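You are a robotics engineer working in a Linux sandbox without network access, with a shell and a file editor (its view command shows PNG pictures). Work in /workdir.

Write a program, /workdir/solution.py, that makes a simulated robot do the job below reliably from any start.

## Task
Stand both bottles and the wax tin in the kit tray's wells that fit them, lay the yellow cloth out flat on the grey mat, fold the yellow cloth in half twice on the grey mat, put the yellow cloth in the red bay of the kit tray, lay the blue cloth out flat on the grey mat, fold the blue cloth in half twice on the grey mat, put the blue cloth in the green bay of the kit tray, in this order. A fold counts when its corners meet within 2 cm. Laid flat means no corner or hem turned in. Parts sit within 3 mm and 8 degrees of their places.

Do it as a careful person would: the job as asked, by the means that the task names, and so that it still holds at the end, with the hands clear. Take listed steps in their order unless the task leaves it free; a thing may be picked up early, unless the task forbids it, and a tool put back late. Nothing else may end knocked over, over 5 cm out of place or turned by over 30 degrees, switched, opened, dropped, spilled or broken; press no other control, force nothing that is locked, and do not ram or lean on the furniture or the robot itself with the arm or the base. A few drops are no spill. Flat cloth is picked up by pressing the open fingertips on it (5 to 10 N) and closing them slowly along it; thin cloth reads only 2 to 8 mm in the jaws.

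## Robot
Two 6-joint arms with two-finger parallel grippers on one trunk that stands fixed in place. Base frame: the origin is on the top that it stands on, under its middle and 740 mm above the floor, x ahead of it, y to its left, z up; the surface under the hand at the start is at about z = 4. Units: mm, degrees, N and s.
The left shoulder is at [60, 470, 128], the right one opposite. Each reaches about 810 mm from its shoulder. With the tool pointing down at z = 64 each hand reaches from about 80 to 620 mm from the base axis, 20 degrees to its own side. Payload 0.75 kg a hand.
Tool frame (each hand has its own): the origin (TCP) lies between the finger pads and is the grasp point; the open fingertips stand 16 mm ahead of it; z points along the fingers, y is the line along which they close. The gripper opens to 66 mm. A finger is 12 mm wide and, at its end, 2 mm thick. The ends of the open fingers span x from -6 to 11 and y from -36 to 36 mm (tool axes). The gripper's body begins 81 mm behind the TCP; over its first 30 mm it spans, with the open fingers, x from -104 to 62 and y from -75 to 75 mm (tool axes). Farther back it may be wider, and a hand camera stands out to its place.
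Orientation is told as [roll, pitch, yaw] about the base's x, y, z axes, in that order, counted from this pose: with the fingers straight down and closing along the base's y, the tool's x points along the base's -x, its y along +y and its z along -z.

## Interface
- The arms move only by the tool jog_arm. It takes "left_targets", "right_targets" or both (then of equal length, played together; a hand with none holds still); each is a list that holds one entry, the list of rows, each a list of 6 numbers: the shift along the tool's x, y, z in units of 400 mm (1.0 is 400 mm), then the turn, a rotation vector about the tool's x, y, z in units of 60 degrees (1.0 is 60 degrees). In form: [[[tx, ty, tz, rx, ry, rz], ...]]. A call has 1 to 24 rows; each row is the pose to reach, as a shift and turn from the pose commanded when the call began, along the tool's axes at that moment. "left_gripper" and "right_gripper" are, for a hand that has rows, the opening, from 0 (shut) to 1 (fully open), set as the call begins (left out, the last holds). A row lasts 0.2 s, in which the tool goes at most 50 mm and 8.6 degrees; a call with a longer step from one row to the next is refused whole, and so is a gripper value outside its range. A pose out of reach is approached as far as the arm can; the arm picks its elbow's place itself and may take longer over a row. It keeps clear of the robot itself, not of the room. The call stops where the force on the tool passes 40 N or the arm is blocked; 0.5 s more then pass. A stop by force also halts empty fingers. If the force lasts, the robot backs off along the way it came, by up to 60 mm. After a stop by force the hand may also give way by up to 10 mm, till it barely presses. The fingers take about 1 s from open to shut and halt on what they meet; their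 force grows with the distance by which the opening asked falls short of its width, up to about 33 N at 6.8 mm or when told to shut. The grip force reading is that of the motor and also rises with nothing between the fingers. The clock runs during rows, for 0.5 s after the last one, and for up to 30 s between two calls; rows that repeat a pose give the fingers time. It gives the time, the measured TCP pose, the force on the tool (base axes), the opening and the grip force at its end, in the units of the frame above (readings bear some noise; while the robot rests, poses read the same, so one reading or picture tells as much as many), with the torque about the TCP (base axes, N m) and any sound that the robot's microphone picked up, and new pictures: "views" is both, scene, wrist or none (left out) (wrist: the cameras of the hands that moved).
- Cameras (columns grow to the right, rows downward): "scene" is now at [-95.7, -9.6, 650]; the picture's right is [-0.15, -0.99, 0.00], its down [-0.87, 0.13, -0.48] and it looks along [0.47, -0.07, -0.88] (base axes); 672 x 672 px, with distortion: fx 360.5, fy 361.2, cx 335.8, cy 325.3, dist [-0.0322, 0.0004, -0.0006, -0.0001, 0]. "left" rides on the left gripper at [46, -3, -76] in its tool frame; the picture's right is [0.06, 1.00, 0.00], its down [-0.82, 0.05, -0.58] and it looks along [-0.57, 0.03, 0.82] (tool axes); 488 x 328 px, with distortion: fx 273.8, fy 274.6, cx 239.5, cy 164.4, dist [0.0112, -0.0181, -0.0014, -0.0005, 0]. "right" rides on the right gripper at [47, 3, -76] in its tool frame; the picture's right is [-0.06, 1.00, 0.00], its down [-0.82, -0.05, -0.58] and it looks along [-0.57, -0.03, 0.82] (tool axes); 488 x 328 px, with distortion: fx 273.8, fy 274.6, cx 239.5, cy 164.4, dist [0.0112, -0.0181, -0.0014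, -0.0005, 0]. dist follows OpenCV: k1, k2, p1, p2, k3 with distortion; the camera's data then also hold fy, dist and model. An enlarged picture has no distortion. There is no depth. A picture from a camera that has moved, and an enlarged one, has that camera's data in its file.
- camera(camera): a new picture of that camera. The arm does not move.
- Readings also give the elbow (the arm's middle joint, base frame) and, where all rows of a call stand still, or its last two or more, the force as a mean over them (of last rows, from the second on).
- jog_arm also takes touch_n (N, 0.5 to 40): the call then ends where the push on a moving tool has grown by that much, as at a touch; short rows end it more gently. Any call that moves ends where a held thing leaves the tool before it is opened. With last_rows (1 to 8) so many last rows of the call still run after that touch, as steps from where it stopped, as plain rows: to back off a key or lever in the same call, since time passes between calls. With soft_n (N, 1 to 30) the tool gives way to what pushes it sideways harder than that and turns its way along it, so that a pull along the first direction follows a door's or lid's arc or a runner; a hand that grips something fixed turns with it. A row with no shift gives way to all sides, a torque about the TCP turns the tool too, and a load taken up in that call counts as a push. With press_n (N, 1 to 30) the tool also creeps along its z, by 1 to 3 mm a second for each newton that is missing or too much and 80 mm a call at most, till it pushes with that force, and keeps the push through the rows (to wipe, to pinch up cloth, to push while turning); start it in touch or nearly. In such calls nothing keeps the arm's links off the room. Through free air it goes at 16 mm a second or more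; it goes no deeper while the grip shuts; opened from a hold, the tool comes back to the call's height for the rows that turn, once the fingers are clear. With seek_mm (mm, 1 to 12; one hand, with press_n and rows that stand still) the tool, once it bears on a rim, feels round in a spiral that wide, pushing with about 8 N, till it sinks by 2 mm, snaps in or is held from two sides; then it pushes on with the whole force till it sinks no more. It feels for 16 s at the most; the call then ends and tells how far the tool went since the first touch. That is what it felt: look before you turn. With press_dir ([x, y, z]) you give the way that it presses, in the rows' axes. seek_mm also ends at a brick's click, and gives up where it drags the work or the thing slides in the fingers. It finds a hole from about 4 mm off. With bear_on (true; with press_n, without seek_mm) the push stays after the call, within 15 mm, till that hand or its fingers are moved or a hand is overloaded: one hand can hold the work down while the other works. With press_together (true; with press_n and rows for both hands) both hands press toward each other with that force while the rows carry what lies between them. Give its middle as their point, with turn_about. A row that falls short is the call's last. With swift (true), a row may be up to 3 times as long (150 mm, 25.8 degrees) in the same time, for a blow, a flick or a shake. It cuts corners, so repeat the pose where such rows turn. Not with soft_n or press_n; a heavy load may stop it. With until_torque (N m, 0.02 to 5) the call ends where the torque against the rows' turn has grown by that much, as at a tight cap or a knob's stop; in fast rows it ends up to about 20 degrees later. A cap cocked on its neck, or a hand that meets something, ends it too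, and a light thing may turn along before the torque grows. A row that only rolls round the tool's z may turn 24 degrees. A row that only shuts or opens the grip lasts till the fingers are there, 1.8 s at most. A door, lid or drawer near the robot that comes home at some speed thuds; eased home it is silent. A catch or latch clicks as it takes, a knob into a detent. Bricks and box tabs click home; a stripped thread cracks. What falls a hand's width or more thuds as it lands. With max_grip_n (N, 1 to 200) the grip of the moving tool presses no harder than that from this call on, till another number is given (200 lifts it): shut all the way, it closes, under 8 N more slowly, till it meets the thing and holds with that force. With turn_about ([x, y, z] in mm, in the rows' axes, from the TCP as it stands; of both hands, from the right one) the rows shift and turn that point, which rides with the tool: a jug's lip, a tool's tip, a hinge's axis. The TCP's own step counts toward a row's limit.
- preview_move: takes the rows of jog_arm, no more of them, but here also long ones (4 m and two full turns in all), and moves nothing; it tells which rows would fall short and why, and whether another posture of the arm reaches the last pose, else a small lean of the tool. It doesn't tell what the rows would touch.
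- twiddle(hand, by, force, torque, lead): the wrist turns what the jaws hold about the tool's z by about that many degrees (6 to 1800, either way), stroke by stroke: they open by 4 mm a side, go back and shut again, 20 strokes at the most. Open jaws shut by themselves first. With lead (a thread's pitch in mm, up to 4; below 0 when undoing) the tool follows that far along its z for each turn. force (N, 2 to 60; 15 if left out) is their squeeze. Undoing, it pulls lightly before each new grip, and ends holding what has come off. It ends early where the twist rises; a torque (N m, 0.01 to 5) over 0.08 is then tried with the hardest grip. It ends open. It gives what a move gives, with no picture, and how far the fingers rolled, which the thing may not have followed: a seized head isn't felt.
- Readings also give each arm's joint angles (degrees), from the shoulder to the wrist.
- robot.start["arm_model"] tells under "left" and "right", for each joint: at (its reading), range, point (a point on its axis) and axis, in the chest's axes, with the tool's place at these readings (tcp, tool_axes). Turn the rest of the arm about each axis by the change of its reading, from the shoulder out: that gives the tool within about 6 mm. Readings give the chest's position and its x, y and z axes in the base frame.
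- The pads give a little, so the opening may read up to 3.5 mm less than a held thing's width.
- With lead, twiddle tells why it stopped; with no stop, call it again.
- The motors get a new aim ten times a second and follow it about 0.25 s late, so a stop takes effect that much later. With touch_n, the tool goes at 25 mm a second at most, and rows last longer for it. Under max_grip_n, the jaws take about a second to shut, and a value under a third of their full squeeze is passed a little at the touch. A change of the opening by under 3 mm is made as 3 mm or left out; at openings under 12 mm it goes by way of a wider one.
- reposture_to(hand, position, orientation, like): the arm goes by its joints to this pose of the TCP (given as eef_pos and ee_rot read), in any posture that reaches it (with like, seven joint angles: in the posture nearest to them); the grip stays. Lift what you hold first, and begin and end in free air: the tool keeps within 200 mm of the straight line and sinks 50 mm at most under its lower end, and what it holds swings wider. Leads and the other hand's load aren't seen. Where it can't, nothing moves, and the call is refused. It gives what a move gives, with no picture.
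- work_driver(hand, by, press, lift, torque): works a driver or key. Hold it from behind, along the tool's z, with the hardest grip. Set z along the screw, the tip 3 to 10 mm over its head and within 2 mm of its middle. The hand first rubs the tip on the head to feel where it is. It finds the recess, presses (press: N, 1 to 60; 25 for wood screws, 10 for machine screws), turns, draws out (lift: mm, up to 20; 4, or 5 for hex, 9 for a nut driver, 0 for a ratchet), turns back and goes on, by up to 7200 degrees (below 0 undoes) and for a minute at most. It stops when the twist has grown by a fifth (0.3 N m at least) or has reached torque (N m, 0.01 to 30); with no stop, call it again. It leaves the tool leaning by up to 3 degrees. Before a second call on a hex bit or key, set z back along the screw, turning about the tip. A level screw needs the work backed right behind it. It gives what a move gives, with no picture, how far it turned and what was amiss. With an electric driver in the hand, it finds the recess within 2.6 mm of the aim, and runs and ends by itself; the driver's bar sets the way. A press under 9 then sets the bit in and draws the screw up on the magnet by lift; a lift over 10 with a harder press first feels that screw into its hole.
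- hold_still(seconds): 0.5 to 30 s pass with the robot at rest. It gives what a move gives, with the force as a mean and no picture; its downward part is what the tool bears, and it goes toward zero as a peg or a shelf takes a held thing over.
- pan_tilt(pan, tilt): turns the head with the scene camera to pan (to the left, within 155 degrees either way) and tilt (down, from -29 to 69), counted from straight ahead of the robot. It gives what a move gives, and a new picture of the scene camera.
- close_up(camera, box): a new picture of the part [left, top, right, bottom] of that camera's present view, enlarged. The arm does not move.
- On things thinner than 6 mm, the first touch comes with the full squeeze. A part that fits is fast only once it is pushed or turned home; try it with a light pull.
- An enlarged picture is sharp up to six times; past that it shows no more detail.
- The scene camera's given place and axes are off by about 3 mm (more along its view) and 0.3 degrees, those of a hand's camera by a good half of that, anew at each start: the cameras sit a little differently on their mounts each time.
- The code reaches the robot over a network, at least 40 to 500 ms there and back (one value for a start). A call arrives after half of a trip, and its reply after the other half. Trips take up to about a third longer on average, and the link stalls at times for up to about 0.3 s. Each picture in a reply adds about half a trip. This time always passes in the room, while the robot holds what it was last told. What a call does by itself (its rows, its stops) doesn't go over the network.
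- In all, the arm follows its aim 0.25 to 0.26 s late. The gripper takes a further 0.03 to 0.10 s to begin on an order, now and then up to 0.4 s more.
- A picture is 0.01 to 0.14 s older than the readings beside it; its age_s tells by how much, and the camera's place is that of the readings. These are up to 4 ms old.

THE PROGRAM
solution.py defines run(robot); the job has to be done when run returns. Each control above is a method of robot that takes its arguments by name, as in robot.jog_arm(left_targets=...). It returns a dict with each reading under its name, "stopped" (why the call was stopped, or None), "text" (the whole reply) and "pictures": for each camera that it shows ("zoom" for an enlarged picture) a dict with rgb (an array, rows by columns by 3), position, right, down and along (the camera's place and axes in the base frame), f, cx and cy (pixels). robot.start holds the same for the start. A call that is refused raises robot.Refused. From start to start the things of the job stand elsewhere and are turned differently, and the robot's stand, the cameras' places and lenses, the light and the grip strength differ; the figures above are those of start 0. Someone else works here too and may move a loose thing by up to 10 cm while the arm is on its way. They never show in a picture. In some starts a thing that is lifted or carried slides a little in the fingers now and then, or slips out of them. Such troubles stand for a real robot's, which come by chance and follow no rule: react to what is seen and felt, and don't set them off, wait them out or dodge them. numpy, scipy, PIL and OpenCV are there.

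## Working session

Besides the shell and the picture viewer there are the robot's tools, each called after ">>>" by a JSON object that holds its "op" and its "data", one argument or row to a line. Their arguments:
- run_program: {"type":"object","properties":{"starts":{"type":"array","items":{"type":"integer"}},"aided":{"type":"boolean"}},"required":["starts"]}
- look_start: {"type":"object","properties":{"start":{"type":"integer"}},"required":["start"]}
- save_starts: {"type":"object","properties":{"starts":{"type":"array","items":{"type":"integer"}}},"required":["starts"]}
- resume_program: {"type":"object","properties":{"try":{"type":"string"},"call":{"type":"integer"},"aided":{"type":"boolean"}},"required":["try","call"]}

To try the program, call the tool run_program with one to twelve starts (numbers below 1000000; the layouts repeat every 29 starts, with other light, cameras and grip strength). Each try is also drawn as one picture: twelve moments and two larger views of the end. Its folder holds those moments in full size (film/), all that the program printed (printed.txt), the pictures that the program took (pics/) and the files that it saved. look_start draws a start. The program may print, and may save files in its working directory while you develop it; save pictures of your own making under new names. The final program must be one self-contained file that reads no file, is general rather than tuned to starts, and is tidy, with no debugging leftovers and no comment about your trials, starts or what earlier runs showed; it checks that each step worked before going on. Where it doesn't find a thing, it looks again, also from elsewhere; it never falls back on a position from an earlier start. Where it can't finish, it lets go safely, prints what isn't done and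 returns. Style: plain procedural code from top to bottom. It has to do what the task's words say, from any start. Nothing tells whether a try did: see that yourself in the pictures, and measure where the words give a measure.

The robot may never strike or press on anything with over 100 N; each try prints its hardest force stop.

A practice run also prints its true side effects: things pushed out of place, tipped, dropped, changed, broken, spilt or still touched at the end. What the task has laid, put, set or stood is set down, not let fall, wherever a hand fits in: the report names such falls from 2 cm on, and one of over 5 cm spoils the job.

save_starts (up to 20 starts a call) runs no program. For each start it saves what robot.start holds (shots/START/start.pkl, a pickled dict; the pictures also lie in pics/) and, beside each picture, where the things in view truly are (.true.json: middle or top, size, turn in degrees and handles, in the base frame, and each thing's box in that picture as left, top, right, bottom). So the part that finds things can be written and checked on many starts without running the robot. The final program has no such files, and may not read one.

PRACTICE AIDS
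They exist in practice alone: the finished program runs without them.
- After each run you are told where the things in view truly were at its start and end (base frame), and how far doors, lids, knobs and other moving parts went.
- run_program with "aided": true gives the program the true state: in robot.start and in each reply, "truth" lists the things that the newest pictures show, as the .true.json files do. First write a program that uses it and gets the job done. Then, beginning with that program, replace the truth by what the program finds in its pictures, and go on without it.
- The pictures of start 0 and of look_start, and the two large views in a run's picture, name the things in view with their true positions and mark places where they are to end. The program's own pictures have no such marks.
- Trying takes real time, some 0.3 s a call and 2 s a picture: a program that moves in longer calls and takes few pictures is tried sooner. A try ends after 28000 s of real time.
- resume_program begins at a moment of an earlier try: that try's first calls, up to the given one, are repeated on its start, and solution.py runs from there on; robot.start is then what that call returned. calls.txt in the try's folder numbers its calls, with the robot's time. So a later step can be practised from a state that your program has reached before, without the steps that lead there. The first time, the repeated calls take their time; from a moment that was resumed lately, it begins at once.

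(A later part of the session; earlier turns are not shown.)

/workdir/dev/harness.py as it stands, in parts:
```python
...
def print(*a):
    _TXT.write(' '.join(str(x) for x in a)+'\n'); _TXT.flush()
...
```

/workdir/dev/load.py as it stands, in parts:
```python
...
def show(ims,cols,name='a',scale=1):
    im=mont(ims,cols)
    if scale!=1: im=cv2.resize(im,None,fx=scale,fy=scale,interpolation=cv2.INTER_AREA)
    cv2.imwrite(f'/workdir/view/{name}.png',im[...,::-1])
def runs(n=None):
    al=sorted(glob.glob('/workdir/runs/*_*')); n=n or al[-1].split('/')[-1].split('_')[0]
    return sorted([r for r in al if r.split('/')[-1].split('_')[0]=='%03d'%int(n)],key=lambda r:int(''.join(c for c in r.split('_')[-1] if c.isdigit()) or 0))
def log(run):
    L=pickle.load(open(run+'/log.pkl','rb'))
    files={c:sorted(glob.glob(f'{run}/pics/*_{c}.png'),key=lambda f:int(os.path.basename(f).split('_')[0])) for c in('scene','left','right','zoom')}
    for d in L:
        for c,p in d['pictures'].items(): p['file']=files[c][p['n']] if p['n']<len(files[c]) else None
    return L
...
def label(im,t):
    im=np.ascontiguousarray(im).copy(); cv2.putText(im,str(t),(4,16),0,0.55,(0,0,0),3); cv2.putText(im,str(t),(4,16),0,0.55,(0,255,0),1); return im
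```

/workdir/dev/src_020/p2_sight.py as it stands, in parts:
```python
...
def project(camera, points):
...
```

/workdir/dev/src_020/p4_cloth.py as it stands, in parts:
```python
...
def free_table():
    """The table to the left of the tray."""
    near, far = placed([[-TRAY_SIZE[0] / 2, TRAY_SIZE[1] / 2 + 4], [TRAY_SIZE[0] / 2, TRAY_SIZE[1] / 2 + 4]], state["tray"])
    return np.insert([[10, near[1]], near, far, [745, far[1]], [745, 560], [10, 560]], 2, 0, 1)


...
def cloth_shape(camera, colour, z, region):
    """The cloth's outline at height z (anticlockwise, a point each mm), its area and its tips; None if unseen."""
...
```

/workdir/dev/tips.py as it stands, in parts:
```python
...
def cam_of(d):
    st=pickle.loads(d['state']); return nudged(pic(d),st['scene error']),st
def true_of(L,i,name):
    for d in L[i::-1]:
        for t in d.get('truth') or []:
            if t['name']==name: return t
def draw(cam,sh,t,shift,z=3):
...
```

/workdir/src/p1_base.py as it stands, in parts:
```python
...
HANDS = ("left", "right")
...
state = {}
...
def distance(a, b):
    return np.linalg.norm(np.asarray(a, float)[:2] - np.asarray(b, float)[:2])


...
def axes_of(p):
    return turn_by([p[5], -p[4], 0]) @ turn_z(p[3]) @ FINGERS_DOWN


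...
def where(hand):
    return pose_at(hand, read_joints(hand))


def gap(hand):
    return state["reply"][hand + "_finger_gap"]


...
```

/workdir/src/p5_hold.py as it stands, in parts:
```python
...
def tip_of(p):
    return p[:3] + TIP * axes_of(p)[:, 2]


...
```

```bash
cd /workdir; python3 - <<'E'
import sys; sys.path.insert(0,'/workdir/dev')
from tips import *
import re
src_='''import sys; sys.path.insert(0,'/workdir/dev')
from tips import *
# sp.py run size start:colour ...: the spread's rounds, with the places pinched next
n,S=sys.argv[1],int(sys.argv[2]); cols=int(os.environ.get('COLS',7)); ims=[]
for case in sys.argv[3:]:
    s,col=case[:-1],{'y':'yellow','b':'blue'}[case[-1]]
    r=[r for r in runs(n) if r.split('start')[-1]==s][0]; L=log(r); row=[]
    for i,d in enumerate(L):
        if 'zoom' in d['pictures'] and 'see_cloth' in d['stack'] and 'spread' in d['stack']:
            cam,st=cam_of(d); state.update(st)
            if st.get('colour')!=col: continue
            sh=cloth_shape(cam,col,5.5,free_table()); im=draw(cam,sh,true_of(L,i,col+' cloth'),st.get('shift',np.zeros(3)),5.5); what=''
            for e in L[i+1:]:
                if 'see_cloth' in e['stack']: break
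                if 'touch_down' in e['stack'] and 'press' in e['stack']:
                    state['reply']=e; what=[x for x in e['stack'] if x in('hang_and_trail','stretch_and_lay')][:1]
                    for h in HANDS:
                        if h+'_targets' in e['args']:
                            p=where(h); g=gap(h)/2*axes_of(p)[:,1]; a,b=[tuple(int(v) for v in project(cam,tip_of(p)+k*g)) for k in(1,-1)]; cv2.line(im,a,b,(0,255,0) if h=='left' else (255,0,0),5)
                    break
            row.append(label(cv2.resize(im,(S,S),interpolation=cv2.INTER_AREA),f'{case} #{i} {what and what[0][:4]}'))
    row=row[:cols]; ims+=row+[row[0]*0]*(-len(row)%cols) if not os.environ.get('PACK') else row
show(ims,cols)
'''
open('/workdir/dev/sp.py','w').write(src_)
E
python3 dev/sp.py 021 205 1y 1b 2b 4y 4b
```

```text
(no output)
```

View /workdir/view/a.png

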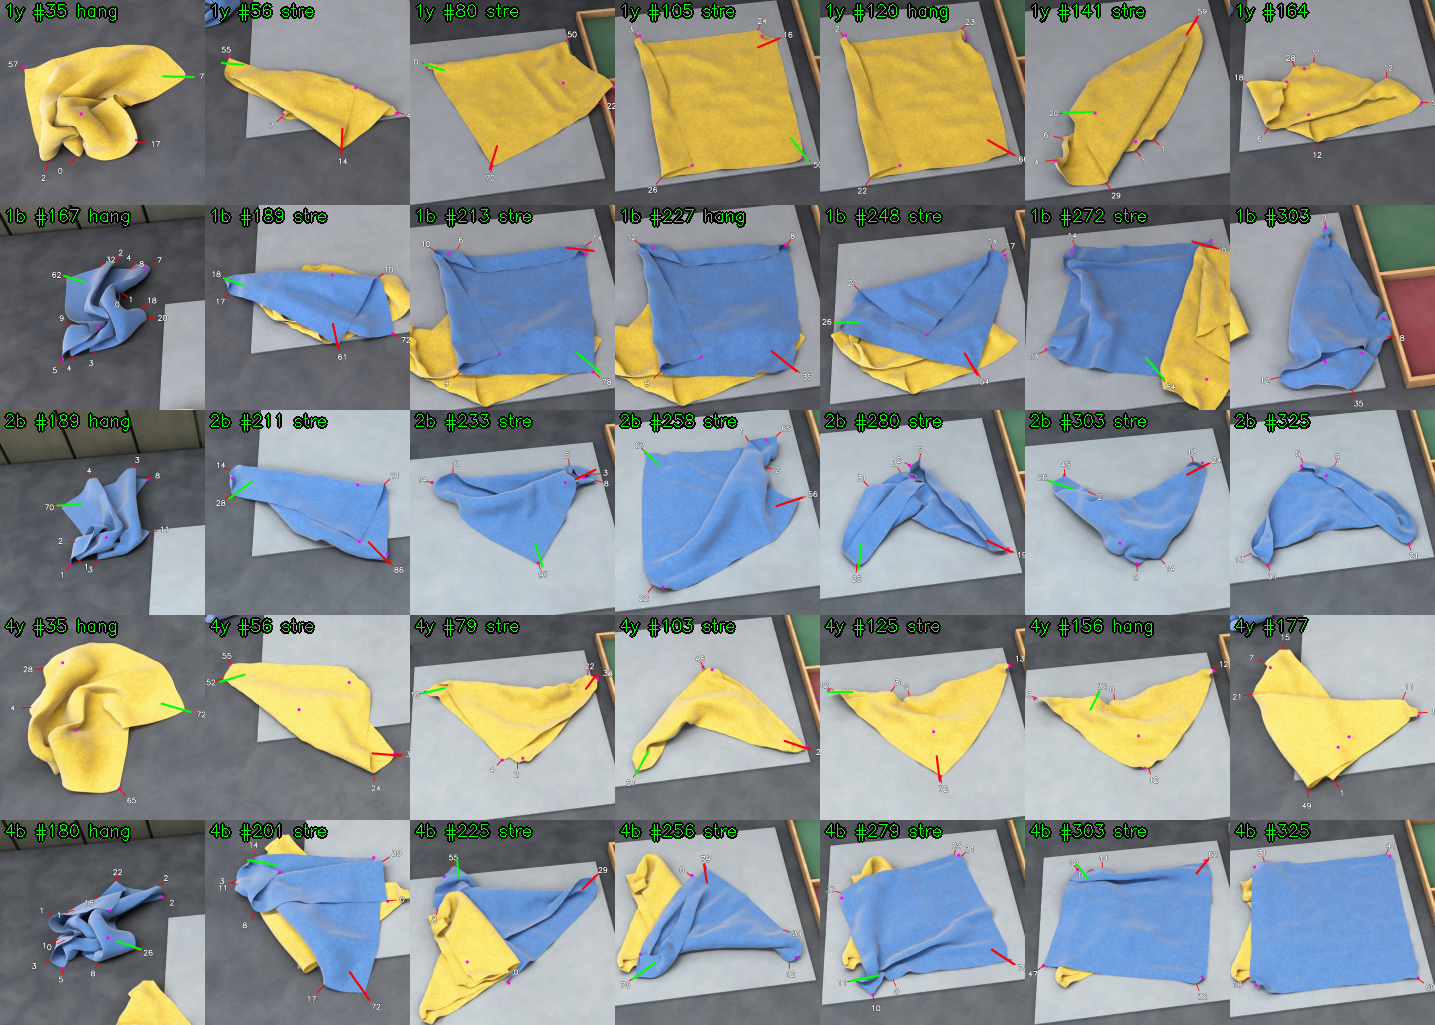

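```bash
cd /workdir; cat > dev/lays.py <<'E'
import sys; sys.path.insert(0,'/workdir/dev')
from tips import *
rows=[]
for n in sys.argv[1:]:
  for r in runs(n):
    L=log(r); txt=open(r+'/log.txt').read().split('\n'); line={int(l[1:].split()[0]):j for j,l in enumerate(txt) if l.startswith('#')}
    Z=[i for i,d in enumerate(L) if 'zoom' in d['pictures'] and 'see_cloth' in d['stack'] and 'spread' in d['stack']]
    for i,j in zip(Z,Z[1:]):
        seg=L[i+1:j]; T=txt[line[i]:line[j]]
        if any('fold_across' in e['stack'] for e in seg): continue
        cam,st=cam_of(L[i]); state.update(st); col=st['colour']
        if pickle.loads(L[j]['state'])['colour']!=col: continue
        case=[l for l in txt[:line[i]] if 'CASE' in l][-1]
        if "'pleat': True" in case: continue
        t0,t1=true_of(L,i,col+' cloth'),true_of(L,j,col+' cloth')
        o=true_of(L,i,'yellow cloth')
        if col=='blue' and o['centre'][1]>-200: continue
        sh=cloth_shape(cam,col,5.5,free_table()); c=np.array(t0['own_corners'])+st['shift']
        e=[e for e in seg if 'pinch' in e['stack'] and 'press' in e['stack']]
        if not e: continue
        e=e[0]; state['reply']=e; out=[]; ids=[]
        for h in HANDS:
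            if h+'_targets' in e['args']:
                p=tip_of(where(h)); tp=min(sh['tips'],key=lambda t:distance(t['place']+12*t['inward'],p)); d=np.linalg.norm(c[:,:2]-tp['place'],axis=1); k=d.argmin(); ids.append(k)
                out.append('c%d d%2.0f/%3.0f z%2.0f a%3.0f s%2.0f'%(k,d[k],np.sort(d)[1],c[k,2],tp['angle'],100*tp['clean']))
        span=[l.split() for l in T if 'SPAN' in l]
        rows.append((len(out),'%s %s%s #%d %.2f>%.2f '%(n[1:],r.split('start')[-1],col[0],i,t0['lies_open'],t1['lies_open'])+' | '.join(out)+(' T%s w%s'%(span[0][1],span[0][3][:-2]) if span else '')+(' SETBACK' if any('SETB' in l for l in T) else '')))
for k,l in rows:
    if k==2: print(l)
print(' '.join(l.split()[3]+':'+''.join(l.split()[5:7]) for k,l in rows if k==1))
E
python3 dev/lays.py 020 021
```

```text
20 12b #242 0.45>0.74 c3 d11/216 z20 a103 s17 | c2 d58/ 89 z34 a131 s15 T226 w-1
20 12b #261 0.74>0.98 c2 d 8/194 z16 a 87 s88 | c1 d12/ 98 z 1 a101 s75 T216 w-1
20 13y #119 0.46>0.96 c3 d23/172 z 6 a125 s24 | c0 d 7/106 z 5 a 85 s16 T176 w-1
20 13b #232 0.52>0.82 c2 d27/153 z22 a 92 s20 | c1 d 2/ 95 z11 a 98 s76 T206 w1
20 13b #254 0.82>0.96 c3 d 1/192 z 5 a103 s73 | c0 d 1/231 z 6 a 84 s90 T222 w1
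20 14y #123 0.48>0.75 c2 d84/128 z 5 a121 s34 | c1 d 2/ 91 z 2 a 95 s81 T223 w1
20 14y #143 0.75>0.98 c3 d 2/117 z 8 a 96 s85 | c0 d 3/200 z11 a106 s53 T217 w1
20 15b #257 0.44>0.91 c3 d20/224 z17 a136 s11 | c2 d 3/ 71 z 1 a 80 s50 T193 w1
20 15b #275 0.91>0.98 c0 d 1/247 z 5 a 83 s89 | c1 d 1/219 z 5 a101 s78 T240 w1
20 16y #104 0.41>0.94 c3 d 1/128 z 4 a 92 s51 | c2 d 0/ 84 z 5 a 90 s96 T180 w-1
20 16y #123 0.94>0.99 c0 d 2/243 z 5 a 88 s95 | c1 d 2/246 z 5 a 92 s73 T220 w-1
20 16b #270 0.41>0.49 c2 d 3/ 88 z 1 a 81 s71 | c0 d 2/ 83 z 5 a 83 s89 T239 w1
20 16b #292 0.49>0.91 c2 d12/188 z 6 a 70 s12 | c1 d 1/ 73 z 5 a103 s74 T199 w1
20 17y #122 0.44>0.45 c2 d 8/192 z15 a 99 s29 | c3 d11/ 68 z13 a133 s16 T204 w-1
20 17y #142 0.45>0.95 c2 d26/221 z13 a118 s25 | c1 d 2/149 z 8 a 91 s77 T206 w-1
20 19y #122 0.44>0.73 c1 d 2/ 83 z 5 a117 s13 | c0 d 1/109 z 5 a 78 s42 T167 w1
20 19y #140 0.73>0.98 c1 d 0/134 z 5 a 95 s71 | c0 d 1/222 z 5 a101 s78 T215 w1
20 19b #261 0.46>0.91 c3 d 0/ 70 z 6 a 72 s17 | c2 d13/112 z 5 a 94 s94 T197 w1
20 20y #119 0.32>0.55 c2 d 4/158 z 8 a 24 s 1 | c1 d33/ 70 z24 a119 s12 T238 w1
20 20y #141 0.55>0.83 c2 d28/202 z 9 a139 s16 | c3 d 1/127 z 5 a 92 s95 T198 w1
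20 20y #163 0.83>0.97 c0 d 1/231 z 5 a 90 s95 | c3 d 9/235 z17 a105 s38 T225 w1
20 21b #354 0.56>0.75 c3 d21/195 z10 a125 s19 | c2 d82/ 93 z 5 a112 s45 T198 w1
20 21b #374 0.75>0.96 c3 d15/228 z24 a132 s 5 | c0 d 5/204 z15 a 96 s86 T203 w1
20 22y #110 0.38>0.94 c3 d 1/126 z 5 a 90 s66 | c2 d 2/102 z 8 a 95 s85 T183 w-1
20 22b #217 0.54>0.88 c3 d 6/215 z13 a 97 s13 | c0 d57/ 58 z 5 a105 s57 T219 w-1
20 22b #237 0.88>0.98 c2 d11/251 z19 a 92 s73 | c1 d 2/148 z 5 a103 s72 T212 w-1
20 23y #154 0.39>0.51 c3 d 1/136 z 6 a 88 s92 | c1 d 2/ 53 z 1 a 90 s66 T206 w-1
20 23y #176 0.51>0.95 c3 d27/206 z24 a129 s19 | c0 d 2/129 z 5 a 87 s92 T201 w-1
21 0y #54 0.53>0.89 c2 d 1/198 z 4 a110 s41 | c1 d 1/ 95 z 5 a 81 s43 T187 w1
21 0y #79 0.89>0.97 c3 d 2/238 z 9 a 96 s82 | c0 d 0/254 z 6 a 84 s92 T201 w1
21 1y #56 0.37>0.73 c2 d 9/174 z20 a 73 s55 | c3 d105/110 z22 a105 s15 T238 w1
21 1y #80 0.73>0.83 c2 d12/246 z12 a 24 s 1 | c1 d 1/203 z 6 a 94 s70 T192 w1
21 1y #105 0.83>0.82 c0 d 6/158 z17 a105 s50 | c1 d24/228 z13 a137 s16 SETBACK
21 1y #141 0.46>0.43 c3 d38/ 94 z 5 a131 s21 | c0 d13/229 z19 a 81 s60 T195 w-1
21 2y #35 0.40>0.48 c3 d 3/133 z 4 a 88 s65 | c1 d 3/103 z 2 a 88 s67 T181 w-1
21 2y #58 0.48>0.93 c3 d23/211 z21 a113 s28 | c0 d 1/ 91 z 5 a102 s73 T182 w-1
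21 2b #211 0.36>0.44 c3 d22/194 z17 a121 s28 | c1 d10/ 45 z 1 a 88 s86 T217 w1
21 2b #233 0.44>0.65 c0 d 2/157 z 8 a 90 s97 | c1 d28/ 58 z19 a 75 s 3 T153 w1
21 2b #258 0.65>0.37 c0 d 2/191 z 9 a 82 s67 | c2 d 4/121 z12 a 92 s57 T195 w-1
21 2b #280 0.37>0.33 c0 d 4/181 z14 a 88 s26 | c2 d 6/207 z17 a 56 s19 T197 w1
21 2b #303 0.33>0.43 c0 d20/158 z 7 a106 s27 | c2 d 4/193 z13 a 98 s25 T179 w-1
21 3y #55 0.38>0.78 c2 d 9/201 z17 a 73 s54 | c1 d73/ 85 z 5 a106 s20 T239 w1
21 3y #81 0.78>0.95 c1 d 0/225 z 5 a 87 s61 | c0 d 4/123 z 1 a 94 s81 T217 w1
21 3b #242 0.53>0.67 c3 d 4/176 z11 a104 s41 | c0 d72/ 80 z 7 a110 s15 T193 w1
21 3b #267 0.67>0.96 c0 d 1/182 z 5 a 84 s91 | c1 d 1/138 z 5 a100 s76 T208 w1
21 4y #56 0.49>0.46 c2 d32/150 z 1 a109 s53 | c0 d 3/141 z14 a 97 s38 T261 w1
21 4y #79 0.46>0.40 c2 d 2/205 z 5 a 66 s11 | c0 d 2/224 z 7 a 97 s39 T256 w-1
21 4y #103 0.40>0.45 c2 d 6/217 z15 a 93 s52 | c0 d 3/222 z16 a 70 s24 T223 w1
21 4y #125 0.45>0.45 c2 d18/197 z25 a 39 s13 | c1 d 0/ 72 z 5 a 96 s73 SETBACK
21 5y #35 0.40>0.87 c3 d 1/126 z 2 a 91 s88 | c2 d 1/ 70 z 6 a 88 s82 T172 w-1
21 5y #60 0.87>0.98 c0 d 1/232 z 5 a 90 s89 | c1 d 1/226 z 5 a 92 s67 T211 w-1
21 5b #222 0.53>0.67 c3 d 5/208 z13 a 95 s23 | c0 d81/114 z11 a119 s12 T221 w1
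21 5b #246 0.67>0.96 c3 d17/247 z24 a 84 s22 | c0 d 1/192 z 7 a 85 s92 T200 w1
21 6y #55 0.44>0.64 c1 d12/224 z20 a106 s29 | c2 d 1/ 75 z 7 a 83 s82 T168 w1
21 6y #79 0.64>0.63 c3 d 0/127 z 5 a105 s36 | c2 d 8/190 z15 a110 s44 SETBACK
21 6y #116 0.61>0.89 c0 d53/ 64 z 5 a125 s27 | c3 d34/183 z17 a133 s20 T175 w-1
21 6y #138 0.89>0.97 c1 d11/175 z19 a110 s30 | c2 d 7/240 z15 a114 s31 T190 w-1
21 6b #281 0.58>0.96 c3 d 3/209 z11 a109 s41 | c2 d 2/ 66 z 1 a 83 s82 T200 w1
21 7y #35 0.37>0.37 c1 d69/ 75 z21 a109 s21 | c2 d 4/116 z 1 a 85 s76 T128 w1
21 7y #57 0.37>0.79 c1 d 1/ 79 z 5 a 92 s74 | c2 d 8/185 z16 a 72 s 9 T164 w1
21 7y #81 0.79>0.78 c1 d13/188 z21 a114 s25 | c0 d 1/153 z 5 a 91 s95 SETBACK
21 7y #116 0.60>0.76 c3 d21/203 z 1 a 86 s48 | c0 d14/131 z11 a118 s23 T151 w1
21 7y #140 0.76>0.75 c3 d20/188 z18 a 90 s34 | c2 d61/157 z 6 a113 s23 T207 w1
21 8y #54 0.44>0.84 c2 d 6/217 z11 a 85 s37 | c3 d47/109 z 6 a124 s30 T213 w-1
21 8y #77 0.84>0.95 c1 d 1/223 z 5 a 94 s77 | c0 d 1/178 z 4 a 91 s91 T217 w-1
21 9y #35 0.46>0.99 c3 d 1/155 z 4 a 91 s86 | c2 d 1/ 80 z 5 a 87 s81 T159 w-1
21 9b #178 0.44>0.57 c2 d49/182 z 1 a107 s27 | c0 d89/114 z 2 a107 s48 T236 w-1
21 9b #201 0.57>0.98 c2 d 5/152 z15 a 93 s87 | c1 d 2/113 z 5 a111 s29 T216 w-1
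21 10y #56 0.47>0.88 c2 d 1/190 z 5 a 97 s75 | c1 d 2/115 z 3 a 88 s77 T143 w1
21 10y #80 0.88>0.96 c3 d 1/244 z10 a 96 s85 | c0 d 1/242 z 8 a 90 s96 T211 w1
21 10b #203 0.42>0.94 c2 d11/200 z 1 a118 s25 | c1 d 0/ 31 z 5 a101 s78 T191 w1
21 11y #55 0.55>0.96 c1 d 2/117 z 1 a 94 s74 | c0 d 1/192 z 5 a 98 s82 T195 w1
21 11b #206 0.62>0.97 c3 d 9/245 z17 a104 s26 | c0 d 2/162 z 5 a 86 s65 T183 w-1
0.33>0.45:d5/123 0.44>0.46:d2/137 0.23>0.52:d23/99 0.34>0.48:d35/140z 0.32>0.44:d7/136 0.33>0.41:d82/84 0.44>0.44:d3/144 0.42>0.44:d1/ 0.26>0.46:d69/72 0.46>0.32:d1/117 0.30>0.56:d7/132 0.32>0.54:d6/112 0.40>0.53:d1/111 0.41>0.37:d6/102 0.82>0.46:d5/157 0.32>0.36:d7/115 0.39>0.38:d3/118 0.29>0.53:d6/123 0.43>0.49:d2/114 0.45>0.35:d102/119z21 0.31>0.53:d5/128 0.42>0.44:d3/ 0.63>0.61:d24/125z 0.32>0.58:d6/126 0.78>0.60:d49/183z13 0.43>0.44:d4/ 0.27>0.44:d19/92 0.33>0.47:d4/ 0.25>0.42:d12/82 0.41>0.55:d4/ 0.30>0.62:d5/110
```

```bash
cd /workdir; ls; ls src dev; wc -l src/*; cat src/p1_base.py
```

```text
dev
pics
runs
shots
solution.py
src
start0
view
dev:
a.py
build.sh
cal.pkl
check.py
common.py
e1.py
e10.py
e11.py
e12.py
e13.py
e14.py
e2.py
e3.py
e4.py
e5.py
e6.py
e7.py
e8.py
e9.py
edge.py
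f.py
fr.py
g.sh
geo.py
harness.py
it.py
keys.py
kin0.py
lays.py
lib0.py
load.py
log1.py
m.py
mont.py
pin.py
plot.py
q.py
resume.py
rs.py
s.py
sh.py
sim.py
sp.py
src_013
src_018
src_020
t1.py
t10.py
t11.py
t12.py
t13.py
t14.py
t15.py
t16.py
t17.py
t18.py
t2.py
t3.py
t4.py
t5.py
t6.py
t7.py
t8.py
t9.py
tips.py
tr.py
tr12.py
tr12b.py
v12.py
v12b.py
v12c.py
w.py
z.py

src:
p1_base.py
p2_sight.py
p3_items.py
p4_cloth.py
p5_hold.py
p6_spread.py
p7_fold.py
  286 src/p1_base.py
  338 src/p2_sight.py
  327 src/p3_items.py
  116 src/p4_cloth.py
  211 src/p5_hold.py
  176 src/p6_spread.py
   89 src/p7_fold.py
 1543 total
"""Stock the care kit: stand the bottles and the tin in their wells, then spread, fold and stow both cloths.

Lengths are in mm and angles in degrees. A hand's pose is [x, y, z, yaw, lean x, lean y]: the place of the
TCP, the heading that its camera faces, and the way that the fingers lean from straight down.
"""
import cv2
import numpy as np
from scipy.ndimage import gaussian_filter1d, minimum_filter1d
from scipy.optimize import least_squares
from scipy.spatial.transform import Rotation

HANDS = ("left", "right")
SIDE = {"left": 1.0, "right": -1.0}
FINGERS_DOWN = np.diag([-1.0, 1.0, -1.0])
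REAL_JOINTS = [0, 1, 3, 4, 5, 6]
FULL_GAP = 66.0
TIP = 16.0

state = {}


class GiveUp(Exception):
    """A step cannot be finished."""


class Setback(Exception):
    """A move with cloth went wrong: let go, look again and go on from what is seen."""


# ---------------------------------------------------------------- geometry

def wrap(angle, period=360.0):
    return (angle + period / 2) % period - period / 2


def unit(vector):
    return np.asarray(vector, float) / max(np.linalg.norm(vector), 1e-9)


def heading(vector):
    return np.degrees(np.arctan2(vector[1], vector[0]))


def toward(angle):
    return np.array([np.cos(np.radians(angle)), np.sin(np.radians(angle))])


def distance(a, b):
    return np.linalg.norm(np.asarray(a, float)[:2] - np.asarray(b, float)[:2])


def turn_y(angle):
    c, s = toward(angle)
    return np.array([[c, 0, s], [0, 1, 0], [-s, 0, c]])


def turn_z(angle):
    c, s = toward(angle)
    return np.array([[c, -s, 0], [s, c, 0], [0, 0, 1]])


def turn_by(vector):
    return cv2.Rodrigues(np.radians(np.asarray(vector, float)))[0]


def pose(place, z, yaw=0.0, lean=(0.0, 0.0)):
    return np.array([place[0], place[1], z, yaw, lean[0], lean[1]], float)


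def shifted(p, by):
    return p + np.r_[by, np.zeros(6 - len(by))]


def at_height(p, z):
    return np.r_[p[:2], z, p[3:]]


def axes_of(p):
    return turn_by([p[5], -p[4], 0]) @ turn_z(p[3]) @ FINGERS_DOWN


# ---------------------------------------------------------------- kinematics

def arm_from_model(start, hand):
    """Link lengths of an arm. Its errors (joint zeros, seat, camera mount) are found by calibrate_hand."""
    model = start["arm_model"][hand]
    points = np.array(model["point"])
    upper = points[3] - points[1]
    return {"shoulder": points[1] + start["chest position"],
            "upper": np.linalg.norm(upper),
            "crook": heading([upper[2], upper[:2] @ toward(-SIDE[hand] * model["at"][0])]) - model["at"][1],
            "fore": np.linalg.norm(points[5] - points[3]),
            "hand": np.linalg.norm(np.array(model["tcp"]) - points[5]),
            "range": np.array(model["range"])[REAL_JOINTS],
            "errors": np.zeros(17)}


def forward(hand, q):
    """Place and axes of the tool that the joint angles q stand for."""
    arm, s = state["arm"][hand], -SIDE[hand]
    waist = turn_z(s * q[0])
    fore = waist @ turn_y(q[1] + q[2])
    axes = fore @ turn_z(s * q[3]) @ turn_y(q[4]) @ turn_z(s * q[5])
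    elbow = arm["shoulder"] + arm["upper"] * (waist @ turn_y(q[1] + arm["crook"]))[:, 2]
    return elbow + arm["fore"] * fore[:, 2] + arm["hand"] * axes[:, 2], axes


def inverse(hand, place, axes):
    """Joint angles (elbow up) for a tool pose, and by how much the wrist is within the arm's reach."""
    arm, s = state["arm"][hand], -SIDE[hand]
    wrist = place - arm["hand"] * axes[:, 2] - arm["shoulder"]
    a, b, far = arm["upper"], arm["fore"], np.linalg.norm(wrist)
    slope = np.degrees(np.arccos(wrist[2] / far))
    upper = slope - np.degrees(np.arccos(np.clip((a * a + far * far - b * b) / (2 * a * far), -1, 1)))
    fore = slope + np.degrees(np.arccos(np.clip((b * b + far * far - a * a) / (2 * b * far), -1, 1)))
    rest = (turn_z(heading(wrist)) @ turn_y(fore)).T @ axes
    q = [s * heading(wrist), upper - arm["crook"], fore - upper + arm["crook"], s * heading(rest[:, 2]),
         np.degrees(np.arccos(np.clip(rest[2, 2], -1, 1))), s * heading([-rest[2, 0], rest[2, 1]])]
    return np.array(q), a + b - far


def true_tool(hand, q, errors=None):
    """Where the tool truly is when the joints read q."""
    arm = state["arm"][hand]
    errors = arm["errors"] if errors is None else errors
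    place, axes = forward(hand, q + errors[:6])
    seat = turn_by([errors[9], errors[10], 0])
    return arm["shoulder"] + errors[6:9] + seat @ (place - arm["shoulder"]), seat @ axes


def joints_for(hand, p):
    """The joint readings at which the tool truly has the pose p, and the reach that is left."""
    arm = state["arm"][hand]
    errors = arm["errors"]
    seat = turn_by([errors[9], errors[10], 0])
    place = arm["shoulder"] + seat.T @ (p[:3] - arm["shoulder"] - errors[6:9])
    q, spare = inverse(hand, place, seat.T @ axes_of(p))
    return q - errors[:6], spare


def reachable(hand, p, spare=10.0):
    q, left_over = joints_for(hand, p)
    limits = state["arm"][hand]["range"]
    return bool(left_over > spare and q[4] > 18 and abs(q[3]) < 95
                and np.all(q > limits[:, 0] + 4) and np.all(q < limits[:, 1] - 4))


def outward(hand, place):
    """Heading from the hand's shoulder to a place."""
    return heading(np.asarray(place)[:2] - state["arm"][hand]["shoulder"][:2])


def read_tool(hand):
    reply = state["reply"]
    axes = Rotation.from_euler("xyz", reply[hand + "_ee_rot"], degrees=True).as_matrix() @ FINGERS_DOWN
    return np.array(reply[hand + "_eef_pos"], float), axes


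def read_joints(hand):
    return inverse(hand, *read_tool(hand))[0]


def pose_at(hand, q):
    """The hand's true pose at the joint readings q."""
    place, axes = true_tool(hand, q)
    lean = unit(axes[:2, 2]) * np.degrees(np.arccos(np.clip(-axes[2, 2], -1, 1)))
    upright = turn_by([-lean[1], lean[0], 0]) @ axes
    return facing(hand, np.r_[place, heading(-upright[:, 0]), lean])


def facing(hand, p):
    """The same pose, with its yaw counted the way round that the wrist can turn."""
    out = outward(hand, p)
    return np.r_[p[:3], out + wrap(p[3] - out), p[4:]]


def where(hand):
    return pose_at(hand, read_joints(hand))


def gap(hand):
    return state["reply"][hand + "_finger_gap"]


# ---------------------------------------------------------------- motion

def resync(hand):
    """Count the next rows from where the hand has got to."""
    state["command"][hand] = read_tool(hand)
    state["aim"][hand] = where(hand)


def follow(paths, gaps=None, **options):
    """Play one pose a row for each hand in paths. Returns why the robot stopped early, or None."""
    views = options.pop("views", None)
    count = len(next(iter(paths.values())))
    for first in range(0, count, 24):
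        order, goals = dict(options), {}
        for hand, path in paths.items():
            place, axes = state["command"][hand]
            goals[hand] = [forward(hand, joints_for(hand, p)[0]) for p in path[first:first + 24]]
            order[hand + "_targets"] = [[
                np.r_[axes.T @ (to - place) / 400, Rotation.from_matrix(axes.T @ turn).as_rotvec(degrees=True) / 60]
                .round(6).tolist() for to, turn in goals[hand]]]
            if gaps and hand in gaps:
                order[hand + "_gripper"] = float(np.clip(gaps[hand] / FULL_GAP, 0, 1))
        if views and first + 24 >= count:
            order["views"] = views
        state["reply"] = state["robot"].jog_arm(**order)
        for hand, path in paths.items():
            state["command"][hand] = goals[hand][-1]
            state["aim"][hand] = np.array(path[first:first + 24][-1], float)
            if state["reply"]["stopped"] or "press_n" in options or "soft_n" in options:
                resync(hand)
        if state["reply"]["stopped"]:
            return state["reply"]["stopped"]
    return None


def rows_between(a, b, pace):
    """How many rows the way from one pose to another needs, as a fraction."""
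    turn = np.degrees(np.arccos(np.clip((np.trace(axes_of(a).T @ axes_of(b)) - 1) / 2, -1, 1)))
    turn = max(turn, np.hypot(b[3] - a[3], np.linalg.norm(b[4:] - a[4:])))
    return max(np.linalg.norm(b[:3] - a[:3]) / pace, turn / 6.5, 0.01)


def move(routes, pace=40.0, rest=0, gaps=None, **options):
    """Take each hand along straight lines through its poses, pace mm a row; the hands keep in step."""
    routes = {hand: np.vstack([state["aim"][hand], route]) for hand, route in routes.items()}
    paths = {hand: [] for hand in routes}
    for leg in range(len(next(iter(routes.values()))) - 1):
        rows = int(np.ceil(max(rows_between(route[leg], route[leg + 1], pace) for route in routes.values())))
        for hand, route in routes.items():
            paths[hand] += list(np.linspace(route[leg], route[leg + 1], rows + 1)[1:])
    return follow({hand: path + path[-1:] * rest for hand, path in paths.items()}, gaps, **options)


def stay(hands, rows, gaps=None, **options):
    return follow({hand: [state["aim"][hand]] * rows for hand in hands}, gaps, **options)


def travel(goals, gaps=None, **options):
    """Swing the hands to their goals through free air, joint by joint and never lower than the ends."""
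    ends = {hand: (joints_for(hand, state["aim"][hand])[0], joints_for(hand, goal)[0]) for hand, goal in goals.items()}
    rows = 1
    for _ in range(12):
        paths = {hand: np.array([pose_at(hand, q) for q in np.linspace(*ends[hand], rows + 1)]) for hand in goals}
        for path in paths.values():
            path[:, 2] = np.maximum(path[:, 2], np.linspace(path[0, 2], path[-1, 2], rows + 1))
        longest = max(rows_between(a, b, 42) for path in paths.values() for a, b in zip(path, path[1:]))
        if longest <= 1:
            break
        rows = int(np.ceil(rows * longest))
    return follow({hand: list(path[1:]) for hand, path in paths.items()}, gaps, **options)


def rest_pose(hand):
    place = state["arm"][hand]["shoulder"][:2] + [180, -30 * SIDE[hand]]
    return pose(place, 270, outward(hand, place))


def park(*hands):
    """Bring the hands out of the scene camera's way."""
    away = [hand for hand in hands if np.abs(state["aim"][hand] - rest_pose(hand)).max() > 5]
    if away:
        travel({hand: rest_pose(hand) for hand in away})


def wake(robot):
    start = robot.start
    state.clear()
    state.update(robot=robot, reply=start, command={}, aim={}, arm={hand: arm_from_model(start, hand) for hand in HANDS})
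    state["mount"] = {hand: hand_view(hand, start["pictures"][hand])["mount"] for hand in HANDS}
    for hand in HANDS:
        resync(hand)


def settle(goals, within=1.5, tries=2):
    """Correct the hands until their readings agree with the goals."""
    for _ in range(tries):
        off = {hand: goal for hand, goal in goals.items() if np.linalg.norm((goal - where(hand))[:3]) > within}
        if not off:
            return
        for hand in off:
            resync(hand)
        move(off)
```

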